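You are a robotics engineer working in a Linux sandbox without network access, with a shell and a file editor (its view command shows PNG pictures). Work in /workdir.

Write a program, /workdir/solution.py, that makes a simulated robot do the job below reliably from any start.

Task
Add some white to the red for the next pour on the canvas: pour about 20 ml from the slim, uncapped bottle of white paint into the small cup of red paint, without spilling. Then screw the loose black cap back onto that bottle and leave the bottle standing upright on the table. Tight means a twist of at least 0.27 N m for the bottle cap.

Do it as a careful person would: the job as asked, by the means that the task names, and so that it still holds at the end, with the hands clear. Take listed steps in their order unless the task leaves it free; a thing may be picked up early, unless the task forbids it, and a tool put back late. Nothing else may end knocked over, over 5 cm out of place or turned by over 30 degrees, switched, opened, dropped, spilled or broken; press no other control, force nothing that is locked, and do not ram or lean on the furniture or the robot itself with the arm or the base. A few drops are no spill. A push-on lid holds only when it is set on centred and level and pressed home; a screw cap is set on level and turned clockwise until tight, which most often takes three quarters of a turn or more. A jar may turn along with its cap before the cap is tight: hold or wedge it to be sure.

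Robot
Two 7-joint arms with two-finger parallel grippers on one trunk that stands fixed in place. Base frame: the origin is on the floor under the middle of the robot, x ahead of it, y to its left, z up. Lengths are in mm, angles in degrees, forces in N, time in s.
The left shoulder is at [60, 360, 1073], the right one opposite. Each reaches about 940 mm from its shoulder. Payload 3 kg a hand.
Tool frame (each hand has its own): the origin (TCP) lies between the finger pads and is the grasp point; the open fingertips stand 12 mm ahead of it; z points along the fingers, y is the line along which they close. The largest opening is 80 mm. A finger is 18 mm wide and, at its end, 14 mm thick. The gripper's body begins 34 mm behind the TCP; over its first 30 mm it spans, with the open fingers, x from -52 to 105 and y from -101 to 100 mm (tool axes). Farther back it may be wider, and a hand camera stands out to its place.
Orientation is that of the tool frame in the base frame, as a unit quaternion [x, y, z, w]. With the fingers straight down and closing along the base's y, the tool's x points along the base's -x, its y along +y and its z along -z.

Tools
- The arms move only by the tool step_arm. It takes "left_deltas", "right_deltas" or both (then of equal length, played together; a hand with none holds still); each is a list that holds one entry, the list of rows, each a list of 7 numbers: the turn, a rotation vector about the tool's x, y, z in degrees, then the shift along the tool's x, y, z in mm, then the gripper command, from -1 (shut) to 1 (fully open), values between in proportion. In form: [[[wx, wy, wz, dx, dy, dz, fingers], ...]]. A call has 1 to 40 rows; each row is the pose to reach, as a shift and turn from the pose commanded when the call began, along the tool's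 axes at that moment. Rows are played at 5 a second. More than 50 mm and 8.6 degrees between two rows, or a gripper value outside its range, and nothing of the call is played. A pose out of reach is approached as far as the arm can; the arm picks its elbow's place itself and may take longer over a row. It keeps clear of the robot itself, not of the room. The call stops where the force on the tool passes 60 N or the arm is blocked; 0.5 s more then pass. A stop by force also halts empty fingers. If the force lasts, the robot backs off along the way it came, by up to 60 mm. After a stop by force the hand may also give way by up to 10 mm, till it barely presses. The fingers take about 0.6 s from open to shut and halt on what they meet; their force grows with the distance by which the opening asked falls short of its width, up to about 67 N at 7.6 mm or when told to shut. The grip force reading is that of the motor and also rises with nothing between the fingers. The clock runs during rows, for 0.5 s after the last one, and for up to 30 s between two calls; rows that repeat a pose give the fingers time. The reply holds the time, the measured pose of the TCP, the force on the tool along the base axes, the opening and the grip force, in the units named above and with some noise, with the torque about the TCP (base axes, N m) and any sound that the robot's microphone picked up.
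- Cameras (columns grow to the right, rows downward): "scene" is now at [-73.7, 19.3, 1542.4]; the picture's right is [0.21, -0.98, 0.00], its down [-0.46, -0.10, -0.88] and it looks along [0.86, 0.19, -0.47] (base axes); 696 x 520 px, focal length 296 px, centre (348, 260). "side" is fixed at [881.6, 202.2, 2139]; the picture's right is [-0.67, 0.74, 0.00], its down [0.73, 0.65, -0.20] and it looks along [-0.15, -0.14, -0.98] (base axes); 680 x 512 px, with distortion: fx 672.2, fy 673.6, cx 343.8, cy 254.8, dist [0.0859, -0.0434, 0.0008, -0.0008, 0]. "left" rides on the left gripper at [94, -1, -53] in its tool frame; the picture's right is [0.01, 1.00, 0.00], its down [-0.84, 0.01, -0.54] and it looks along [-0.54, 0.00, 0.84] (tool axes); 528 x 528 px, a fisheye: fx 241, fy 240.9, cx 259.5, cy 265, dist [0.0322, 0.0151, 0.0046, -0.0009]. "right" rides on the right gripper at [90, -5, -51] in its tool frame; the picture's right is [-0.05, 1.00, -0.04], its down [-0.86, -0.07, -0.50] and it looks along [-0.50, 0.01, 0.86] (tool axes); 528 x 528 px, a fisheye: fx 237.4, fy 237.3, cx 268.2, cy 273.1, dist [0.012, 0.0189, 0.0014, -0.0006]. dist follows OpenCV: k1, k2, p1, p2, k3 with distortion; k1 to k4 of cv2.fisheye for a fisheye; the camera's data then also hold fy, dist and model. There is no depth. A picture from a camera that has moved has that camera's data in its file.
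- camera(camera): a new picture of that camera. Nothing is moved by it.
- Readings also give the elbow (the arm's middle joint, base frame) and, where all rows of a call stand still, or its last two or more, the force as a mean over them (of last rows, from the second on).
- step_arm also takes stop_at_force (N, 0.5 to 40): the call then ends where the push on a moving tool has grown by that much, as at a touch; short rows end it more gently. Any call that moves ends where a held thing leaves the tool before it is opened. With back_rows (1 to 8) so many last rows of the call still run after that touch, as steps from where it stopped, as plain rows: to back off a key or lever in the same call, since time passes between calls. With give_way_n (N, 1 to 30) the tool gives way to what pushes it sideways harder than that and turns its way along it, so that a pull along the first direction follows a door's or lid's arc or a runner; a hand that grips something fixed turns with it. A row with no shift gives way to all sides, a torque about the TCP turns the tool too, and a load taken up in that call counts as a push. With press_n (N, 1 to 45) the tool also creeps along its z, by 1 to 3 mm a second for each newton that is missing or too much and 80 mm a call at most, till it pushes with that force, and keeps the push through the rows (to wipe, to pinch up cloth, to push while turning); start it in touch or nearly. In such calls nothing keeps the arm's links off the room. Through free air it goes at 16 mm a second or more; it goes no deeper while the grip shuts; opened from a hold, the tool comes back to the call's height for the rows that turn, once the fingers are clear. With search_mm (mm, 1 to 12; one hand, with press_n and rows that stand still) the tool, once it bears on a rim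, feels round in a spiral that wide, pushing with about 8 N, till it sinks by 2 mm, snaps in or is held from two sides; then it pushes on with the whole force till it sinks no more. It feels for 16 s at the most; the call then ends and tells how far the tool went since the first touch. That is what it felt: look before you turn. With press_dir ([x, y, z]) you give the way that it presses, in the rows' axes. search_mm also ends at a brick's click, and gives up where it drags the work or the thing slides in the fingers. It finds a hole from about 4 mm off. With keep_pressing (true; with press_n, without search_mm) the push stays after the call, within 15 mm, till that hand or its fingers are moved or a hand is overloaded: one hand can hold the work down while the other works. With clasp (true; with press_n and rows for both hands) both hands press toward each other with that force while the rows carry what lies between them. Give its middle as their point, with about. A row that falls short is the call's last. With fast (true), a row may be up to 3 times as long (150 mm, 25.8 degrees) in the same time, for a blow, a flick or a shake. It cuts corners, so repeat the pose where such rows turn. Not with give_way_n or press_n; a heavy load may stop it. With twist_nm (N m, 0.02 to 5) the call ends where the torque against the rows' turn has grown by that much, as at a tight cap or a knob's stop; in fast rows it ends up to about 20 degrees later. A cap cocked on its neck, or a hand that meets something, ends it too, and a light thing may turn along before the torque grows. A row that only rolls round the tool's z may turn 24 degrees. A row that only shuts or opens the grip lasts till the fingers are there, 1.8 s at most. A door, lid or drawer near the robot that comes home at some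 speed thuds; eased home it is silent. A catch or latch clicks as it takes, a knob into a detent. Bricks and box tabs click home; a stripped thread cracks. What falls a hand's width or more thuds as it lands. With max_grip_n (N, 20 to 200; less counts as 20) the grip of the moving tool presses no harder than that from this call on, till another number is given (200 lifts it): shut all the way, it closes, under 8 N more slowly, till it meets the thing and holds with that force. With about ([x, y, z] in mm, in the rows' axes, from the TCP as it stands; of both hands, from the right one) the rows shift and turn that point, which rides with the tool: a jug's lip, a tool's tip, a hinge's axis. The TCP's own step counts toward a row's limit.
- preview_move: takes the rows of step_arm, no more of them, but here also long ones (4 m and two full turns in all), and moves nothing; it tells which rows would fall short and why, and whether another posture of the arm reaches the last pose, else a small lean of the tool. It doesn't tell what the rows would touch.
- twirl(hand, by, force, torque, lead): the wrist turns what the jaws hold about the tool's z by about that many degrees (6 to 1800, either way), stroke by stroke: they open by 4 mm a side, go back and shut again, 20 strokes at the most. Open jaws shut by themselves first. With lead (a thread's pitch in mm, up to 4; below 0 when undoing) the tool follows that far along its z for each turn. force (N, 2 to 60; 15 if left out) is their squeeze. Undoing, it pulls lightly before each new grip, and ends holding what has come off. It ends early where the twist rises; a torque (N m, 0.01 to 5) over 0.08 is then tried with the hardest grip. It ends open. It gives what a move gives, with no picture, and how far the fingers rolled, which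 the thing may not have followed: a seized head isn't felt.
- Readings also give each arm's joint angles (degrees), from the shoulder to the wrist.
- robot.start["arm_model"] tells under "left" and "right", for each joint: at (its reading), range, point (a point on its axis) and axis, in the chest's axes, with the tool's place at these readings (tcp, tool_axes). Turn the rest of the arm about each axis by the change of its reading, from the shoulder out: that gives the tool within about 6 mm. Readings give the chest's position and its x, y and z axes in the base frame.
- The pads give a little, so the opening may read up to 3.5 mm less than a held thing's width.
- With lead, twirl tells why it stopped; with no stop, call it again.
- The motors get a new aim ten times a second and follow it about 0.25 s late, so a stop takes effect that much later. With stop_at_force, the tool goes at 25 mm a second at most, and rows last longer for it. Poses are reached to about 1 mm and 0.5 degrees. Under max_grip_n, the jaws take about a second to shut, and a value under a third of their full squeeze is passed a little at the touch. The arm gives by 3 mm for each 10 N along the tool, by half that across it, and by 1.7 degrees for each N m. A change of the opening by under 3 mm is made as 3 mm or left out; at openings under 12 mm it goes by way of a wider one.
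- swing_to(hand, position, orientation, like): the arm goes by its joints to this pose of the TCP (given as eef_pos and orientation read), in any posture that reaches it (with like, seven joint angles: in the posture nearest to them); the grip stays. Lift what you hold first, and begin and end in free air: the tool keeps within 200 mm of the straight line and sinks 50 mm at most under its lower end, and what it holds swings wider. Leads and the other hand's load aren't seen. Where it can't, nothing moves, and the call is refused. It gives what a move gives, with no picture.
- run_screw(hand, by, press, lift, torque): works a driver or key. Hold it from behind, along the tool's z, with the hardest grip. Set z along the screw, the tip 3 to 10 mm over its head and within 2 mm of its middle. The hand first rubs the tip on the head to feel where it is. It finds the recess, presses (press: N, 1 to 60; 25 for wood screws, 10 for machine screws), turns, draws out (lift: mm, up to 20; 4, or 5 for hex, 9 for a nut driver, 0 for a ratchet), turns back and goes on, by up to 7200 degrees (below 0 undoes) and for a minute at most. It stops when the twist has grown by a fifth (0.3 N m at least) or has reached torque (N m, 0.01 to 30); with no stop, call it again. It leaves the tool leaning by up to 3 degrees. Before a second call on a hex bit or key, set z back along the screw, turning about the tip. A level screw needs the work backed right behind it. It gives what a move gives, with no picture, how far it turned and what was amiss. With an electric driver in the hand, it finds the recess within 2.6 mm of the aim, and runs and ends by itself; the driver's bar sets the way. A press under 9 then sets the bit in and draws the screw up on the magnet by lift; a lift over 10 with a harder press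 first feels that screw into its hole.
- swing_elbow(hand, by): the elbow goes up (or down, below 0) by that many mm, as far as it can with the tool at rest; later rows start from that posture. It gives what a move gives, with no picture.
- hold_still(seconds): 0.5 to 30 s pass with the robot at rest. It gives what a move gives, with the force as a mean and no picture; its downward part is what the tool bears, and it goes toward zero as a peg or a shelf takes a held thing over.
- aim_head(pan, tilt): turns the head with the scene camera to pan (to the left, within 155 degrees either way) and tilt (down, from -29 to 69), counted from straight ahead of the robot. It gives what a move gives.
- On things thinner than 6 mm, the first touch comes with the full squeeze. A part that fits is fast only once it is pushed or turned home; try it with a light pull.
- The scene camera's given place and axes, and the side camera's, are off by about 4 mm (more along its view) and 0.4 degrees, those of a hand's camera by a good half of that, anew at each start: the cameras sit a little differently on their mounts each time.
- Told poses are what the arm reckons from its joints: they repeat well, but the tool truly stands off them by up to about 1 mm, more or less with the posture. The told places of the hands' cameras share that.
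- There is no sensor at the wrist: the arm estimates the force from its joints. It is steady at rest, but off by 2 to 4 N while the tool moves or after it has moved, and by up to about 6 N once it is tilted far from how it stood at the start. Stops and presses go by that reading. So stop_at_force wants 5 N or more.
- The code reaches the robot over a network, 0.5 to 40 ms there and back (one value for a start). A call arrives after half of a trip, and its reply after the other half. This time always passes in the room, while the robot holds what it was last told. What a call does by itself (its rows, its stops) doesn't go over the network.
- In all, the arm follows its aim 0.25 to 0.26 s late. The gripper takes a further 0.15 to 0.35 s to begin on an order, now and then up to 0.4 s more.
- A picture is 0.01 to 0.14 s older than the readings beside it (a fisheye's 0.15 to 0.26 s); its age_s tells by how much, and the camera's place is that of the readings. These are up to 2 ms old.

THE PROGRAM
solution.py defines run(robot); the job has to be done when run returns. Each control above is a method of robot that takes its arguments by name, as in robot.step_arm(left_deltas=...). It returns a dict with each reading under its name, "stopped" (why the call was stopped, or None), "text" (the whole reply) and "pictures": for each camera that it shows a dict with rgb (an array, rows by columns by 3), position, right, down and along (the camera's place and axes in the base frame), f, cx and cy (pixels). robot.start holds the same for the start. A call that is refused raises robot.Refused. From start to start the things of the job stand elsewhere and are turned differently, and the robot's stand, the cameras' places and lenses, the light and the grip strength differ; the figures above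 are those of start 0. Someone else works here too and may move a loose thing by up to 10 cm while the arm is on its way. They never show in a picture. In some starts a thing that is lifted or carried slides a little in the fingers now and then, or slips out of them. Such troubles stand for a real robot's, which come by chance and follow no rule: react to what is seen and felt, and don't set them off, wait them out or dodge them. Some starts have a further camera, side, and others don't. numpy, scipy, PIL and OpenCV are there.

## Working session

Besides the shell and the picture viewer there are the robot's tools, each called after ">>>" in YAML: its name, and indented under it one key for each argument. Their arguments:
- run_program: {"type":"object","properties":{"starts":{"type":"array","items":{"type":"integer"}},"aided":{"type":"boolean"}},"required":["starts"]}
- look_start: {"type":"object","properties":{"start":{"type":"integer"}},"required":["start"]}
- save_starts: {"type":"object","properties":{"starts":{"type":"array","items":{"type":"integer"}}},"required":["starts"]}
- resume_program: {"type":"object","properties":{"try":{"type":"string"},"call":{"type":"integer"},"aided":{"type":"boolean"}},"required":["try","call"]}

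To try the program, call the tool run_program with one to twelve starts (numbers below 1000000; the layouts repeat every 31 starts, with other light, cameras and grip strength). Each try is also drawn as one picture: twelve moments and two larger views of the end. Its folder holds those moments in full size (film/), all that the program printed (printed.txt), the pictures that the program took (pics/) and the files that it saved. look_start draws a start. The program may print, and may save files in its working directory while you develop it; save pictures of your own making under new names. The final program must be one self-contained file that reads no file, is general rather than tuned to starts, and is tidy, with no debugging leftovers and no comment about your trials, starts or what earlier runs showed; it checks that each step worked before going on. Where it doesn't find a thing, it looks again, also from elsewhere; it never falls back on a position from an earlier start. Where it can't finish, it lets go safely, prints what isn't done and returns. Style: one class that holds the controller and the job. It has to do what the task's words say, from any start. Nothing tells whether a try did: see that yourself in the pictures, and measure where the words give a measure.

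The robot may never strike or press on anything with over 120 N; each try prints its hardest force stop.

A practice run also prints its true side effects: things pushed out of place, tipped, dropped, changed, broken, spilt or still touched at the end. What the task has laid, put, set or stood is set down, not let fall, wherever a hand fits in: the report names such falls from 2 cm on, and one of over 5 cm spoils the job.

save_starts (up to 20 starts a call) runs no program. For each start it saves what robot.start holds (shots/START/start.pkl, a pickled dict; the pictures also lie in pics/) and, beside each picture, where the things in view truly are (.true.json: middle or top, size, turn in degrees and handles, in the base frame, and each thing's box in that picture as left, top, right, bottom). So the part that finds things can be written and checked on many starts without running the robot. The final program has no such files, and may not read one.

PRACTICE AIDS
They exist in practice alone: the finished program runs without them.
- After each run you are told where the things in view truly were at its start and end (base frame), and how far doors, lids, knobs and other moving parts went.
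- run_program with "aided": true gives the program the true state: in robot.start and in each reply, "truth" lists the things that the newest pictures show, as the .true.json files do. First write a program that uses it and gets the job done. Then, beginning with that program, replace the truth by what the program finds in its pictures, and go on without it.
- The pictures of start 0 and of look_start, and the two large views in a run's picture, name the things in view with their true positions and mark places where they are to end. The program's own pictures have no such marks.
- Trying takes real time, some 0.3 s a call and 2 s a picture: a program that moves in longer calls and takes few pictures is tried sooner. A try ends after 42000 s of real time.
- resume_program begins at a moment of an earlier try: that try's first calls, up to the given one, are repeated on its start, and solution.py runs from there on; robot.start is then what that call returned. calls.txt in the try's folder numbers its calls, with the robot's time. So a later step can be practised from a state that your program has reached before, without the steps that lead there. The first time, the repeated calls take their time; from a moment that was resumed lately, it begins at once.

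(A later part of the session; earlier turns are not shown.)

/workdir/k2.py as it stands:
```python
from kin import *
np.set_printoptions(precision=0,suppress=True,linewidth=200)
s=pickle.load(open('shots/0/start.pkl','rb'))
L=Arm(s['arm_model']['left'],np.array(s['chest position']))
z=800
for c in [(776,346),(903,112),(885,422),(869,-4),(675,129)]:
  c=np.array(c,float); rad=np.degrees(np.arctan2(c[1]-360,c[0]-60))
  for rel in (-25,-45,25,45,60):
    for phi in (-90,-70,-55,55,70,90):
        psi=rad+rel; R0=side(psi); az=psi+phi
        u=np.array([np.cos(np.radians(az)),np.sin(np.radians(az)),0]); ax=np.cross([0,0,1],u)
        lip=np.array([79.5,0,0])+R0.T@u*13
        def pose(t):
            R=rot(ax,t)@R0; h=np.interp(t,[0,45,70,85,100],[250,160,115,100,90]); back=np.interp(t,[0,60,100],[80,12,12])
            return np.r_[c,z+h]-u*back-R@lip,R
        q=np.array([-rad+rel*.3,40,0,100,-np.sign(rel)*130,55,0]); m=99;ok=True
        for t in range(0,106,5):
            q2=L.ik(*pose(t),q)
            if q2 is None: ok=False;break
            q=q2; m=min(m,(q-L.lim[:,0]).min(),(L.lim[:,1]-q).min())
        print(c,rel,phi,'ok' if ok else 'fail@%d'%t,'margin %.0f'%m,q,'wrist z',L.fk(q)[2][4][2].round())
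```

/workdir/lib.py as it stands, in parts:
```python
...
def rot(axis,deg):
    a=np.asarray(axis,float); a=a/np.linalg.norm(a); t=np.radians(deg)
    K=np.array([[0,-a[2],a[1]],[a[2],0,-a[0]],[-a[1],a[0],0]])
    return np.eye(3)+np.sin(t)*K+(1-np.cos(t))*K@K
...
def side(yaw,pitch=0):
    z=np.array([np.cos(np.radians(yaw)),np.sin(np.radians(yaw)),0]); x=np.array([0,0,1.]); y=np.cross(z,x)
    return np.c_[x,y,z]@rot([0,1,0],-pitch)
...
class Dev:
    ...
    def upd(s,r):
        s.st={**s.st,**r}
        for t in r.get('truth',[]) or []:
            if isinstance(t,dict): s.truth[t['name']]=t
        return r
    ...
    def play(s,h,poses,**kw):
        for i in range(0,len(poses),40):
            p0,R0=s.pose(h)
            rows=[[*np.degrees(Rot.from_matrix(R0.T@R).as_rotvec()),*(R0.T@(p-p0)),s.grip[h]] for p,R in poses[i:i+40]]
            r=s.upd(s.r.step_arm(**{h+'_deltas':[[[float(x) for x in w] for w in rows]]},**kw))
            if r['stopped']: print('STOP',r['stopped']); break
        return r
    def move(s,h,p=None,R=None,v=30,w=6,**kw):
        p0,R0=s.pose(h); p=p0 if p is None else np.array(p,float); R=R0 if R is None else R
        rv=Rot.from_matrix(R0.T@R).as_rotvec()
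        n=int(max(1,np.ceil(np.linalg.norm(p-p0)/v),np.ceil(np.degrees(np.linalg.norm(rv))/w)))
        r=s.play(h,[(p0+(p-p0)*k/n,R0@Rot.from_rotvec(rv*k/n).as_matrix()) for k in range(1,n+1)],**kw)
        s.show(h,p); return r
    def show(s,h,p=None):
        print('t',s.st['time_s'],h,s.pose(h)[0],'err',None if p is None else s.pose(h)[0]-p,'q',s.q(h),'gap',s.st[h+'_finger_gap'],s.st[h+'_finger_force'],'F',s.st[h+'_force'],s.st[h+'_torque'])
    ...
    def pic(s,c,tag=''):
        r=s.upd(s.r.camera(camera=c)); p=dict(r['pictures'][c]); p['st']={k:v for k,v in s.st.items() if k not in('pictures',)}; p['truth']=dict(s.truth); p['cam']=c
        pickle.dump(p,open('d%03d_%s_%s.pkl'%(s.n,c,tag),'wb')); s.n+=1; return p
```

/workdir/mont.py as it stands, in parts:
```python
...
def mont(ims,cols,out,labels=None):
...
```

View /workdir/v/a.png

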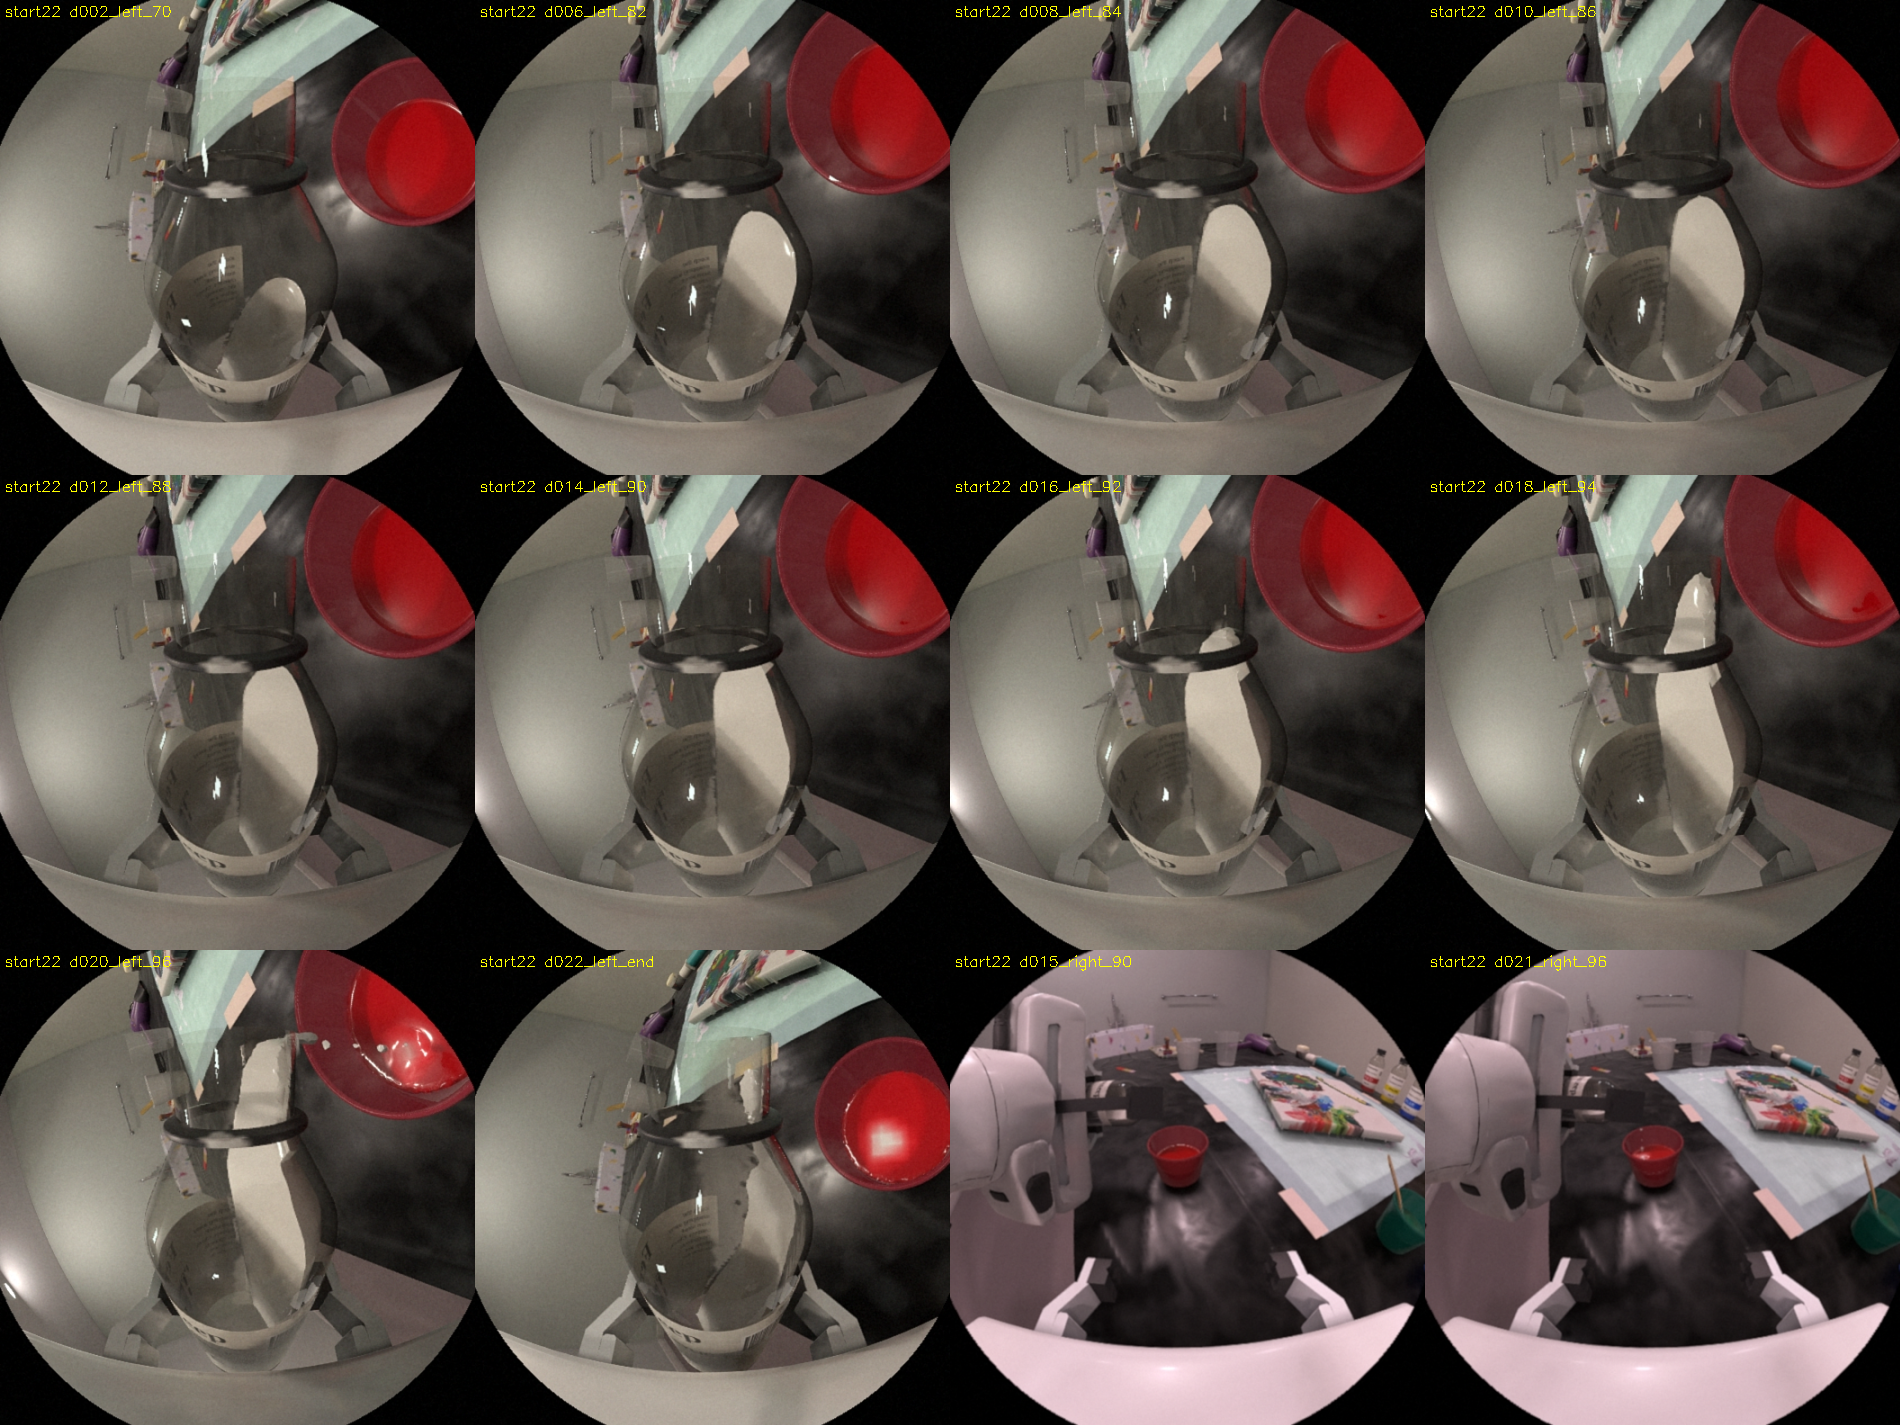

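```bash
cd /workdir; cat runs/006_start22/calls.txt | tr '\n' ';'; cat > e4.py <<'E'
def run(robot):
    d=Dev(robot)
    c=np.array([776,346.]); z=797
    rad=lambda c:np.degrees(np.arctan2(c[1]-360,c[0]-60))
    psi=rad(c)+40; R0=side(psi); az=psi-55; u=np.array([np.cos(np.radians(az)),np.sin(np.radians(az)),0]); ax=np.cross([0,0,1],u)
    lip=np.array([153-62,0,0])+R0.T@u*13
    def pose(t):
        R=rot(ax,t)@R0; h=np.interp(t,[0,45,70,85,100],[250,160,110,90,85]); back=np.interp(t,[0,60,100],[80,6,6])
        return np.r_[c,z+h]-u*back-R@lip,R
    d.move('left',*pose(60),v=20)
    Rr=side(75,5); pr=np.array([775,250,860.])
    d.move('right',pr,Rr)
    d.pic('left','60'); d.pic('right','60')
    t0=60
    for t in [80,94,96,98,100,102,104]:
        d.play('left',[pose(x) for x in np.linspace(t0,t,6)[1:]]); t0=t; d.show('left')
        for k in ([0,2,4,10] if t>95 else [3]):
            if k: d.upd(robot.hold_still(seconds=k))
            d.pic('left','%d_%d'%(t,k)); d.pic('right','%d_%d'%(t,k))
    d.play('left',[pose(t) for t in range(100,59,-4)])
    for k in [0,3,10]:
        if k: d.upd(robot.hold_still(seconds=k))
        d.pic('left','end'); d.pic('right','end')
E
cat lib.py e4.py > solution.py
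```

```text
1 1.1 s aim_head;2 2.8 s step_arm;3 6.5 s swing_to;4 8.0 s step_arm;5 8.0 s camera;6 9.7 s step_arm;7 11.6 s step_arm;8 11.6 s camera;9 13.5 s step_arm;10 17.2 s step_arm;11 20.1 s swing_to;12 24.6 s step_arm;13 27.2 s step_arm;14 28.7 s step_arm;15 28.7 s camera;16 28.7 s camera;17 32.2 s hold_still;18 33.7 s step_arm;19 33.7 s camera;20 33.7 s camera;21 37.3 s hold_still;22 38.8 s step_arm;23 38.8 s camera;24 38.8 s camera;25 42.3 s hold_still;26 43.8 s step_arm;27 43.8 s camera;28 43.8 s camera;29 47.4 s hold_still;30 48.9 s step_arm;31 48.9 s camera;32 48.9 s camera;33 52.4 s hold_still;34 53.9 s step_arm;35 53.9 s camera;36 53.9 s camera;37 57.5 s hold_still;38 59.0 s step_arm;39 59.0 s camera;40 59.0 s camera;41 62.5 s hold_still;42 64.0 s step_arm;43 64.0 s camera;44 64.0 s camera;45 67.5 s hold_still;46 69.1 s step_arm;47 69.1 s camera;48 69.1 s camera;49 72.6 s hold_still;50 74.1 s step_arm;51 74.1 s camera;52 74.1 s camera;53 77.7 s hold_still;54 79.8 s step_arm;55 79.8 s camera;56 79.8 s camera;
```

>>> resume_program:
  try: "006_start22"
  call: 12
  aided: true

```text
start 22: the program ran to its end; ended at 152 s after 81 calls; force stops 0; side effects: bottle white tipped; bottle white is still touched; picture: runs/007_start22/film.png
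truly, at the start (base frame, mm): white paint bottle middle [799.0, 94.0, 874.0], turned -133.0 degrees; red paint cup middle [776.0, 346.0, 824.0], turned 155.0 degrees; bottle cap middle [780.0, -131.0, 805.0], turned -71.0 degrees
truly, at the end (base frame, mm): white paint bottle middle [700.0, 368.0, 901.0], turned -108.0 degrees; red paint cup middle [776.0, 346.0, 824.0], turned 155.0 degrees; green-tipped stir stick middle [995.0, 174.0, 845.0], turned 124.0 degrees; green paint cup middle [1008.0, 155.0, 824.0], turned -78.0 degrees; blue-tipped stir stick middle [1027.0, 93.0, 843.0], turned 117.0 degrees; blue paint cup middle [1037.0, 74.0, 824.0], turned -139.0 degrees; bottle cap middle [780.0, -131.0, 805.0], turned -71.0 degrees; scale tare button middle [945.0, -186.0, 817.0], slid to -0.0 (shut 0.0, open 2.0)
truly, parts that move: scale tare button slides from 0 (shut) to 2 (open) mm: -0 at the start, -0 to -0 on the way, -0 at the end
t 25.6 left [689.  371.7 892.8] err [0.7 0.3 0. ] q [ 21.7  27.  -14.4 118.6 -88.4  45.4 -96.4] gap 51.4 41.6 F [0.2, 0.2, 1.5] [0.05, 0.41, -0.19]
t 28.6 right [767.7 216.9 874.6] err [ -7.3 -33.1  14.6] q [31.  87.  14.8 26.1 92.5 39.2 62.1] gap 80.0 0.1 F [-2.7, 0.1, -1.5] [0.0, -0.27, -0.47]
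t 30.1 left [681.6 371.8 889.8] err None q [  20.1   28.3  -11.3  115.2  -72.7   51.8 -124.1] gap 51.4 41.2 F [1.1, -2.4, 2.1] [0.07, 0.37, 0.05]
t 35.2 left [684.3 373.4 903.2] err None q [  18.9   29.7   -8.9  110.1  -63.3   59.9 -142.8] gap 51.4 42.2 F [-0.4, -1.3, 0.1] [0.12, 0.22, -0.22]
t 40.3 left [684.1 372.6 905.7] err None q [  18.9   29.9   -8.6  109.3  -62.4   61.5 -146.2] gap 51.4 41.4 F [-0.9, -1.0, -1.9] [0.31, 0.2, 0.0]
t 59.5 left [685.1 371.4 908.6] err None q [  19.    30.2   -8.3  108.3  -61.3   63.  -147.6] gap 51.4 41.0 F [-0.2, -0.8, -0.5] [0.2, 0.21, 0.1]
t 78.9 left [686.8 372.1 910.4] err None q [  18.7   30.7   -7.9  107.1  -60.1   64.3 -151.2] gap 51.3 40.7 F [0.5, -1.1, 0.4] [0.1, 0.38, 0.06]
t 98.1 left [687.1 371.9 913.8] err None q [  18.6   30.9   -7.6  106.3  -59.3   65.6 -153.4] gap 51.1 40.2 F [-0.9, -1.2, -0.4] [0.32, 0.21, -0.22]
t 117.2 left [689.2 371.1 916.2] err None q [  18.8   31.8   -7.5  104.6  -58.5   67.8 -155.3] gap 51.1 40.8 F [-0.9, -0.6, -0.4] [0.36, 0.19, -0.16]
```

```bash
cd /workdir; cat > cam.py <<'E'
import numpy as np,cv2,pickle
class View:
    def __init__(s,p):
        s.p=p; s.rgb=np.asarray(p['rgb']); s.pos=np.array(p['position'],float)
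        u,_,vt=np.linalg.svd(np.array([p['right'],p['down'],p['along']],float)); s.R=u@vt
        s.f=np.array([p['f'],p.get('fy',p['f'])]); s.c=np.array([p['cx'],p['cy']]); s.model=p.get('model'); s.k=p.get('dist')
    def project(s,P):
        X=(np.asarray(P,float)-s.pos)@s.R.T
        if s.model=='fisheye':
            r=np.maximum(np.hypot(X[...,0],X[...,1]),1e-9); t=np.arctan2(r,X[...,2]); t2=t*t; k=s.k
            xy=X[...,:2]*(t*(1+t2*(k[0]+t2*(k[1]+t2*(k[2]+t2*k[3]))))/r)[...,None]
        else:
            xy=X[...,:2]/np.maximum(X[...,2:],1e-6)
            if s.model=='radial':
                r2=(xy**2).sum(-1,keepdims=True); xy=xy*(1+r2*(s.k[0]+r2*s.k[1]))
        return xy*s.f+s.c-0.5
def load(f): return View(pickle.load(open(f,'rb')))
def circle(c,r,n=72):
    a=np.linspace(0,2*np.pi,n,endpoint=False); return np.asarray(c,float)+r*np.c_[np.cos(a),np.sin(a),0*a]
def crop(v,P,half,size=360,pts=(),gamma=1):
    u=v.project(P); k=size/(2*half)
    M=np.array([[k,0,size/2-k*u[0]],[0,k,size/2-k*u[1]]])
    im=cv2.warpAffine(v.rgb[:,:,::-1].copy(),M,(size,size),flags=cv2.INTER_CUBIC)
    if gamma!=1: im=(255*(im/255.)**gamma).astype(np.uint8)
    for i,Q in enumerate(pts):
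        for q in v.project(Q).reshape(-1,2):
            q=(q-u)*k+size/2
            if 0<=q[0]<size-1 and 0<=q[1]<size-1: im[int(round(q[1])),int(round(q[0]))]=[(0,255,0),(255,255,0),(0,255,255),(255,0,255)][i%4]
    return im
E
cat > t.py <<'E'
from cam import *; from mont import mont; import glob
tags=['60','94_3','96_0','96_10','98_0','98_2','98_10','100_0','100_10','102_10','104_0','104_10']
for c,half in(('left',150),('right',60)):
    fs=[glob.glob(f'runs/007_start22/d*_{c}_{t}.pkl')[0] for t in tags]+sorted(glob.glob(f'runs/007_start22/d*_{c}_end.pkl'))
    mont([crop(load(f),[776,346,835 if c=='right' else 850],half) for f in fs],5,f'v/{c}.png',[f.split('/')[-1] for f in fs])
E
python3 t.py
```

```text
(no output)
```

View /workdir/v/left.png

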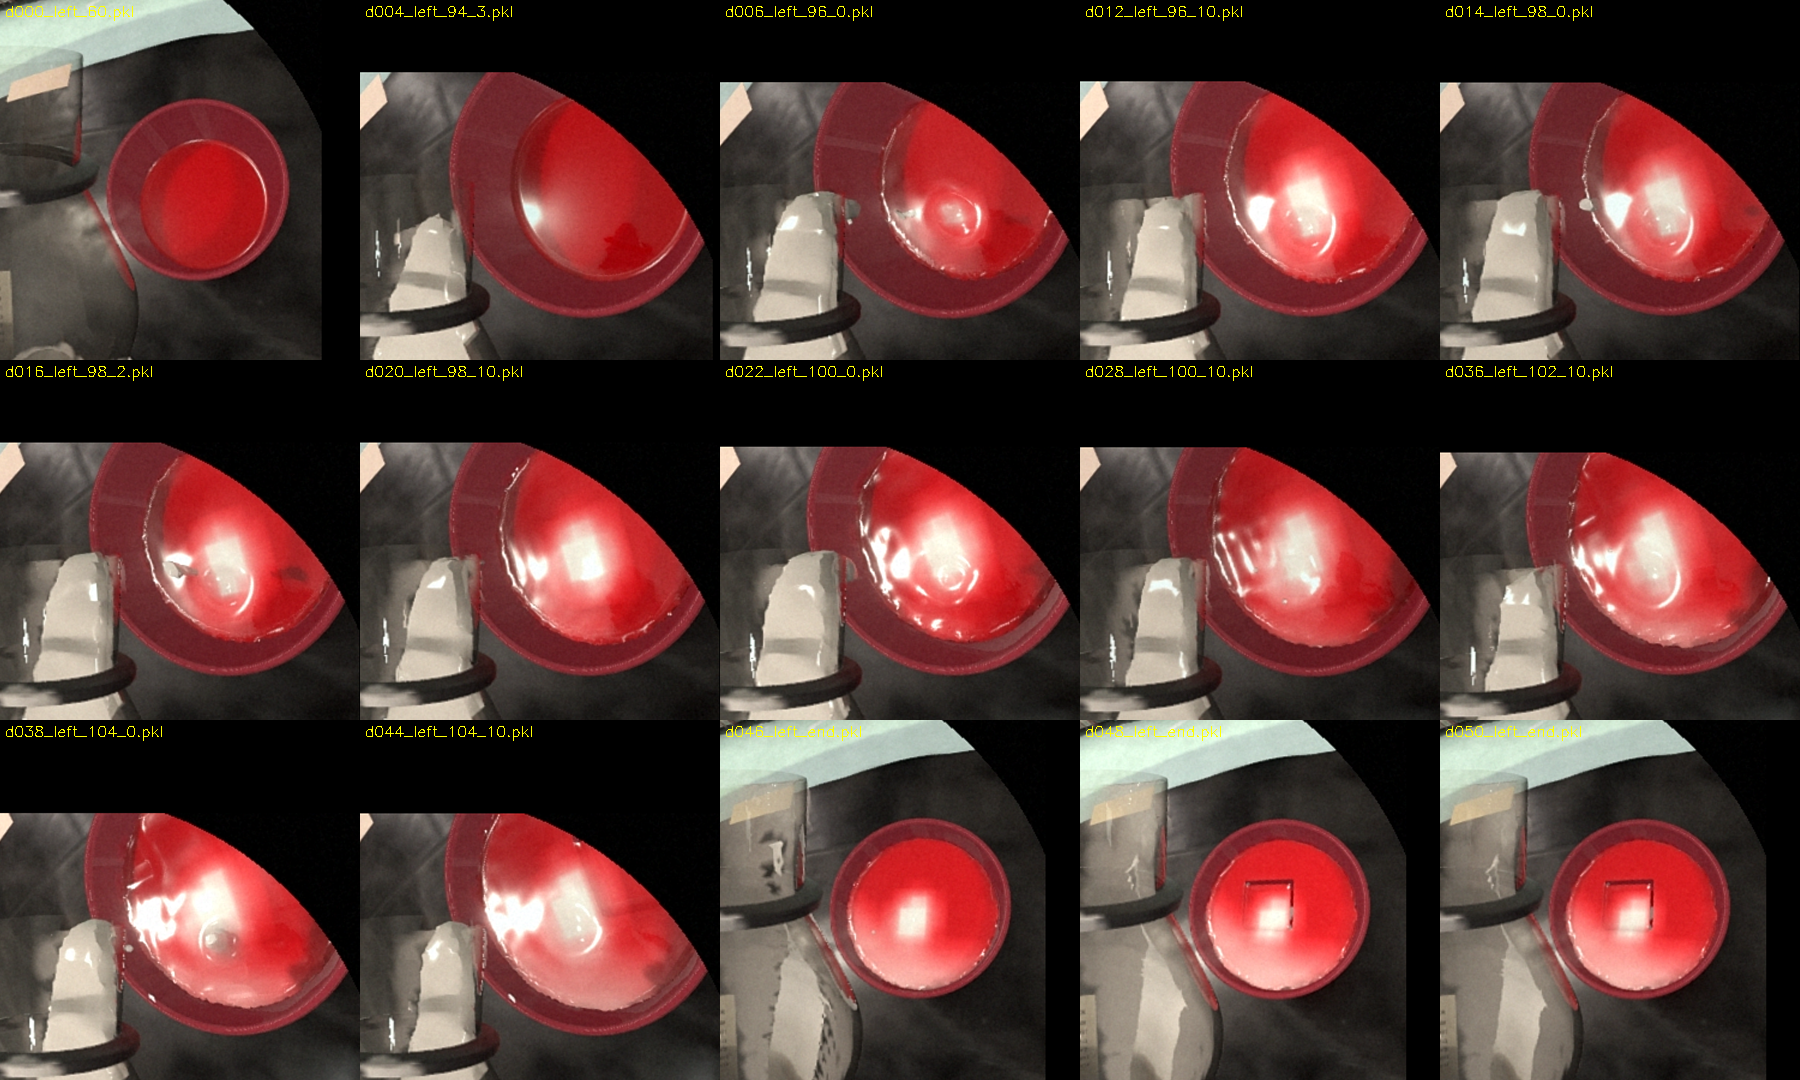

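View /workdir/v/right.png

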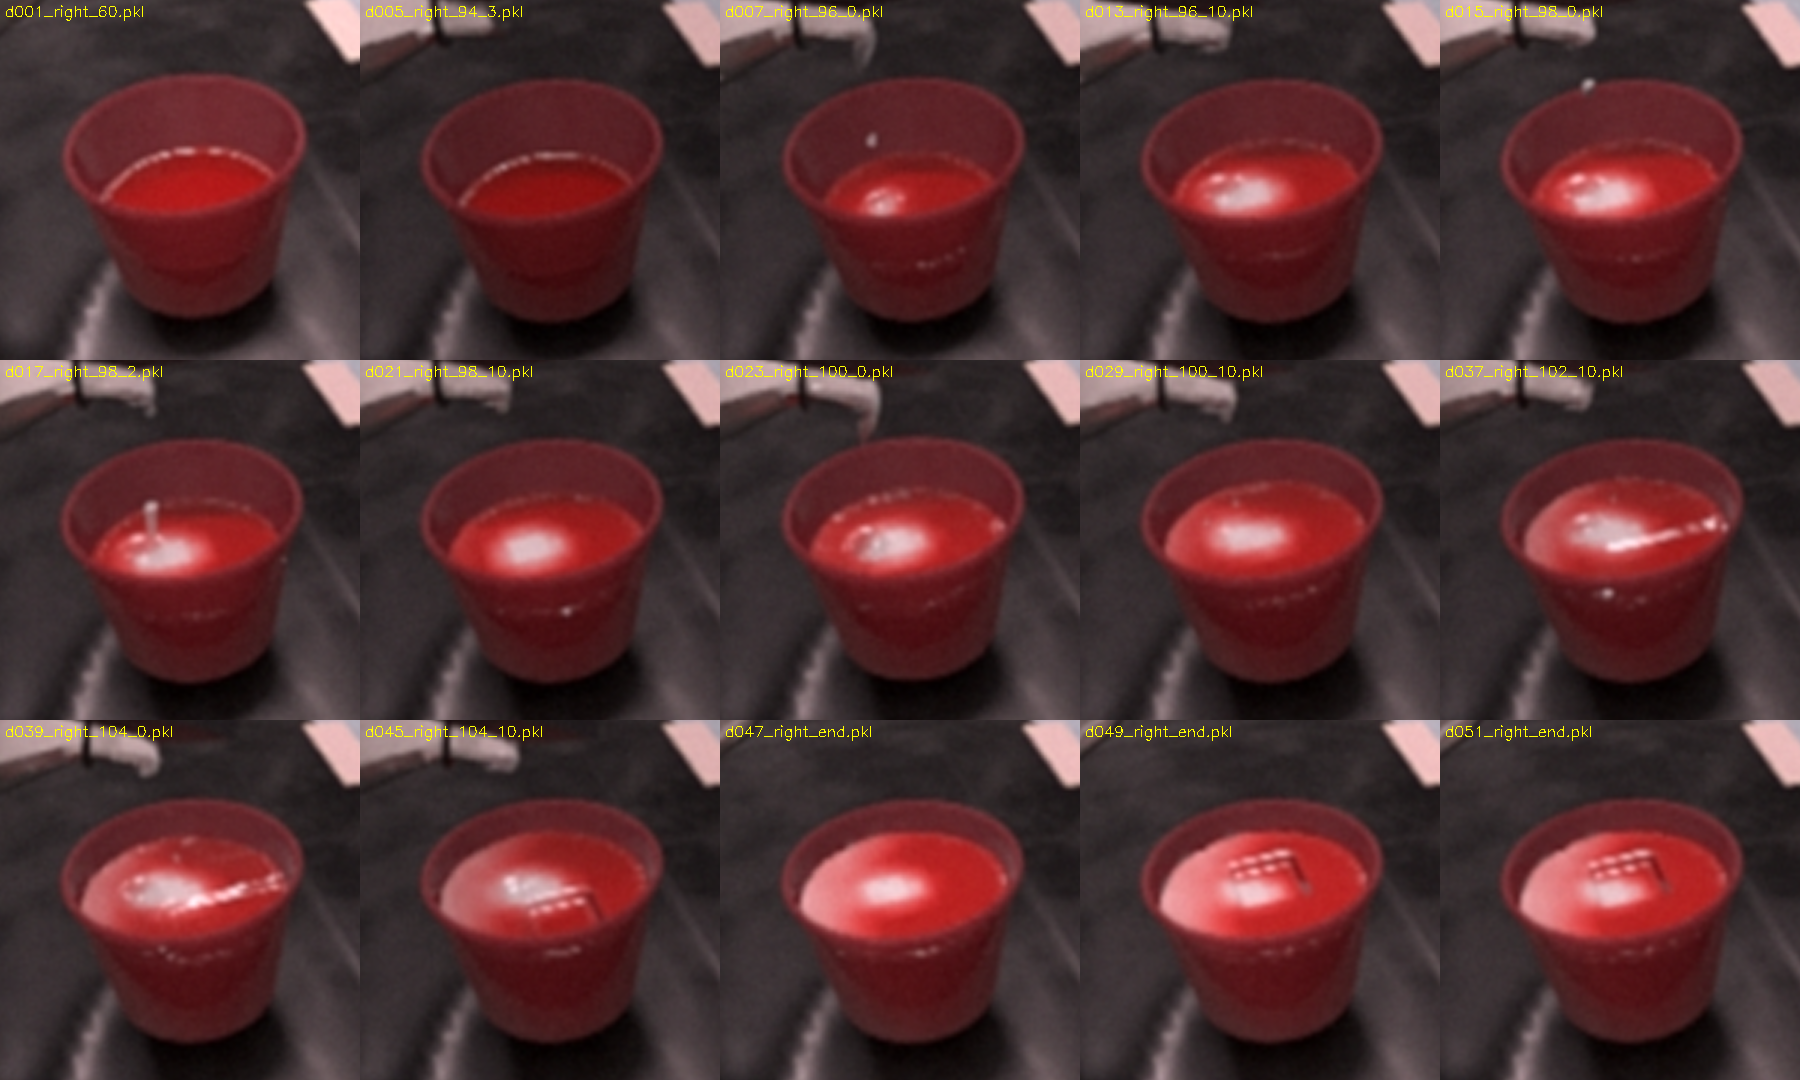

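```bash
cd /workdir; cat > t.py <<'E'
from cam import *; from mont import mont; import glob
c=np.array([776,346,797.3])
v=load('runs/007_start22/d001_right_60.pkl'); l=load('runs/007_start22/d000_left_60.pkl')
pts=[circle(c+[0,0,52],35,200),circle(c,25,200),circle(c+[0,0,25],28.3,200)]
b=np.array([799,94,797.3]); p=load('runs/006_start22/d000_left_pre.pkl'); h=load('runs/006_start22/d001_left_held.pkl')
bp=[circle(b+[0,0,z],r,200) for z,r in[(0,26),(20,26),(100,26),(134,15.5),(153,13.5)]]
mont([crop(v,c+[0,0,30],55,600,pts,.7),crop(l,c+[0,0,40],90,600,pts,.7),crop(p,b+[0,0,80],130,600,bp,.7),crop(h,b+[0,0,125],230,600,bp,.7),crop(p,b+[0,0,80],130,600,[],.7),crop(p,b+[0,0,130],60,600,[],.7)],3,'v/a.png')
E
python3 t.py
```

```text
(no output)
```

View /workdir/v/a.png

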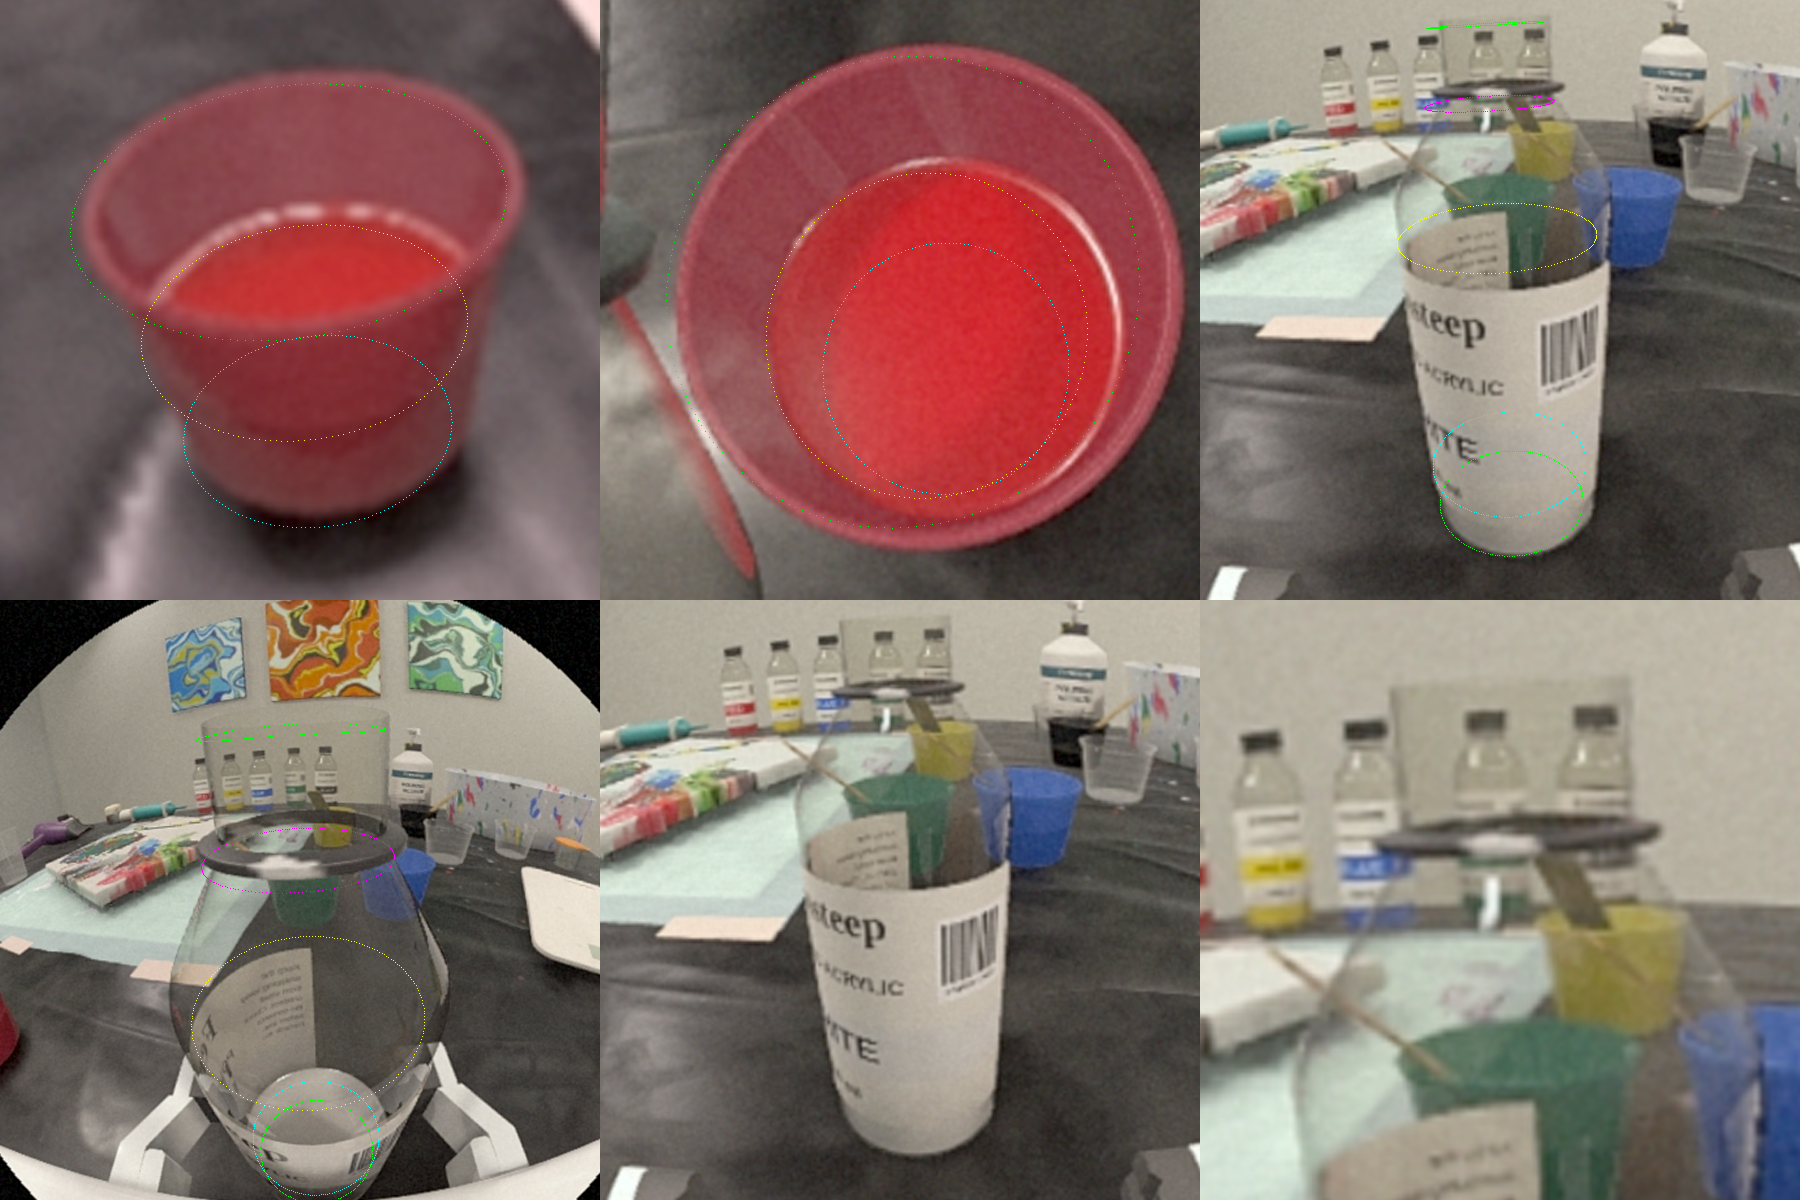

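```bash
cd /workdir; ls -la --time-style=full-iso e*.py k2.py cam.py runs/*/film.png | cut -c30-; ls -la --time-style=full-iso runs/007_start22/d*left* | cut -c30- | awk '{print $3,$5}' | sed 's/runs.007_start22//' | tr '\n' ' '
```

```text
573 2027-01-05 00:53:18.008820170 +0000 cam.py
213 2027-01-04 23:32:19.946613530 +0000 e1.py
372 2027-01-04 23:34:16.271745842 +0000 e2.py
961 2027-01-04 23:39:55.132634464 +0000 e3.py
108 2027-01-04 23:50:41.604661731 +0000 e4.py
127 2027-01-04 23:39:34.792633606 +0000 k2.py
872 1970-01-01 00:00:00.000000000 +0000 runs/004_start22/film.png
743 1970-01-01 00:00:00.000000000 +0000 runs/005_start22/film.png
031 1970-01-01 00:00:00.000000000 +0000 runs/006_start22/film.png
971 1970-01-01 00:00:00.000000000 +0000 runs/007_start22/film.png
23:53:35.293756548 /d000_left_60.pkl 23:55:18.451323632 /d002_left_80_3.pkl 23:56:51.191103835 /d004_left_94_3.pkl 23:58:32.724310567 /d006_left_96_0.pkl 00:02:10.098280015 /d008_left_96_2.pkl 00:08:23.578164378 /d010_left_96_4.pkl 00:11:26.790237972 /d012_left_96_10.pkl 00:12:19.701825857 /d014_left_98_0.pkl 00:14:12.832038194 /d016_left_98_2.pkl 00:20:24.185873607 /d018_left_98_4.pkl 00:21:12.146012901 /d020_left_98_10.pkl 00:23:02.757416036 /d022_left_100_0.pkl 00:25:52.977701357 /d024_left_100_2.pkl 00:31:26.971394798 /d026_left_100_4.pkl 00:33:37.451246124 /d028_left_100_10.pkl 00:35:01.322731853 /d030_left_102_0.pkl 00:38:04.695001921 /d032_left_102_2.pkl 00:39:18.386453460 /d034_left_102_4.pkl 00:39:36.772685001 /d036_left_102_10.pkl 00:41:00.404576549 /d038_left_104_0.pkl 00:43:54.687368305 /d040_left_104_2.pkl 00:46:34.407874316 /d042_left_104_4.pkl 00:46:51.467294808 /d044_left_104_10.pkl 00:49:47.728811301 /d046_left_end.pkl 00:50:56.060399305 /d048_left_end.pkl 00:51:08.750348541 /d050_left_end.pkl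 
```

```bash
cd /workdir; for r in 004 005 006; do ls -la --time-style=full-iso runs/${r}_start22/d*left* | cut -c30- | awk '{print substr($3,1,8),$5}' | sed 's/runs.*start22//' | tr '\n' ' '; echo; done; cat > t.py <<'E'
from cam import *; from mont import mont; import glob
from scipy.optimize import least_squares
from scipy.ndimage import map_coordinates as mc, gaussian_filter1d as g1
np.set_printoptions(precision=2,suppress=True,linewidth=200)
def samp(im,uv): return cv2.remap(im,uv[...,0].astype(np.float32),uv[...,1].astype(np.float32),cv2.INTER_LINEAR)
def fitrim(v,c):
    im=v.rgb.astype(np.float32); red=im[...,0]-im[...,1]
    for w in (10,4,2):
        a=np.linspace(0,2*np.pi,120,endpoint=False); e=np.c_[np.cos(a),np.sin(a),0*a]
        rr=35+np.linspace(-w,w,61); P=c+e[:,None]*rr[None,:,None]; uv=v.project(P); S=samp(red,uv); G=-g1(S,1.5,axis=1,order=1)
        k=G.argmax(1); ok=(S[:,-1]<20)&(S[:,0]>35)&(samp(im[...,1],uv)[:,-1]>15); q=uv[np.arange(120),k][ok]
        def res(c):
            C=v.project(circle(c,35,720)); D=np.linalg.norm(q[:,None]-C[None],axis=2); j=D.argmin(1); t=C[(j+1)%720]-C[j-1]; t/=np.linalg.norm(t,axis=1)[:,None]; d=q-C[j]; return d[:,0]*t[:,1]-d[:,1]*t[:,0]
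        r=least_squares(res,c,loss='cauchy',f_scale=.5); c=r.x
    return c,ok.sum(),np.median(abs(r.fun))
out=[];L=[]
for f in sorted(glob.glob('runs/007_start22/d*left*')):
    v=load(f); c,n,m=fitrim(v,np.array([776,346,850.])); 
    R=__import__('scipy').spatial.transform.Rotation.from_quat(v.p['st']['left_orientation']).as_matrix()
    print(f[-18:],v.p['st']['time_s'],'%.2f'%np.degrees(np.arccos(R[2,0])),c,n,round(m,2))
    a=np.linspace(0,2*np.pi,360); z=np.linspace(52,12,161)
    r=24.3+(33-24.3)*z/52
    P=c+np.stack([r[:,None]*np.cos(a),r[:,None]*np.sin(a),(z-52)[:,None]+0*a],-1)
    u=samp(v.rgb[:,:,::-1].copy(),v.project(P)); 
    for zz in (50,40,30,20): u[(52-zz)*4,::10]=(0,255,0)
    out.append(u);L.append(f[-14:])
mont(out,5,'v/a.png',L)
E
python3 t.py
```

```text
23:32:41 /d000_left_up.pkl 23:32:43 /d002_left_pre.pkl 23:32:45 /d003_left_at.pkl 23:32:48 /d004_left_held.pkl 23:33:00 /d007_left_lifted.pkl 
23:36:25 /d000_left_60.pkl 23:37:17 /d002_left_70.pkl 23:37:48 /d004_left_76.pkl 23:38:06 /d006_left_80.pkl 23:38:19 /d008_left_82.pkl 23:38:27 /d010_left_84.pkl 23:38:34 /d012_left_86.pkl 23:38:41 /d014_left_88.pkl 
23:40:19 /d000_left_pre.pkl 23:40:23 /d001_left_held.pkl 23:41:33 /d002_left_70.pkl 23:41:53 /d004_left_78.pkl 23:42:18 /d006_left_82.pkl 23:42:53 /d008_left_84.pkl 23:43:25 /d010_left_86.pkl 23:43:58 /d012_left_88.pkl 23:44:34 /d014_left_90.pkl 23:45:08 /d016_left_92.pkl 23:45:42 /d018_left_94.pkl 23:46:30 /d020_left_96.pkl 23:49:25 /d022_left_end.pkl 
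2/d000_left_60.pkl 28.6 60.07 [773.8  340.9  855.03] 110 0.22
d002_left_80_3.pkl 33.6 80.21 [775.06 340.11 853.77] 78 0.2
d004_left_94_3.pkl 38.7 93.57 [775.53 340.06 853.01] 72 0.17
d006_left_96_0.pkl 40.3 96.55 [774.88 340.43 851.24] 62 0.25
d008_left_96_2.pkl 42.9 96.39 [775.75 339.89 852.85] 61 0.17
d010_left_96_4.pkl 47.4 96.39 [775.73 339.95 852.79] 61 0.2
012_left_96_10.pkl 57.9 96.39 [775.75 339.89 852.81] 62 0.18
d014_left_98_0.pkl 59.5 97.59 [775.74 340.13 853.03] 60 0.19
d016_left_98_2.pkl 62.0 97.59 [775.67 340.1  853.  ] 59 0.18
d018_left_98_4.pkl 66.5 97.59 [775.65 340.15 852.92] 60 0.2
020_left_98_10.pkl 77.1 97.59 [775.67 340.08 852.97] 61 0.19
022_left_100_0.pkl 78.9 100.31 [776.29 339.64 853.03] 57 0.2
024_left_100_2.pkl 81.4 100.31 [775.95 339.82 852.68] 58 0.18
026_left_100_4.pkl 86.0 100.31 [775.95 339.79 852.68] 57 0.17
28_left_100_10.pkl 96.5 100.31 [775.94 339.84 852.68] 59 0.21
030_left_102_0.pkl 98.1 102.01 [775.35 340.04 852.17] 59 0.21
032_left_102_2.pkl 100.6 102.01 [776.07 339.82 852.98] 62 0.25
034_left_102_4.pkl 105.2 102.01 [776.08 339.84 852.98] 62 0.18
36_left_102_10.pkl 115.7 102.01 [776.03 339.89 852.88] 62 0.21
038_left_104_0.pkl 117.2 103.90 [776.19 339.88 852.87] 57 0.18
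040_left_104_2.pkl 119.8 103.90 [776.08 339.99 852.77] 56 0.19
042_left_104_4.pkl 124.3 103.90 [776.1  339.97 852.76] 57 0.23
44_left_104_10.pkl 134.9 103.90 [776.03 340.04 852.76] 57 0.22
/d046_left_end.pkl 137.6 60.36 [774.62 340.17 854.22] 118 0.22
/d048_left_end.pkl 141.2 60.27 [773.94 340.26 855.03] 109 0.2
/d050_left_end.pkl 151.7 60.27 [773.95 340.25 854.98] 107 0.24
```

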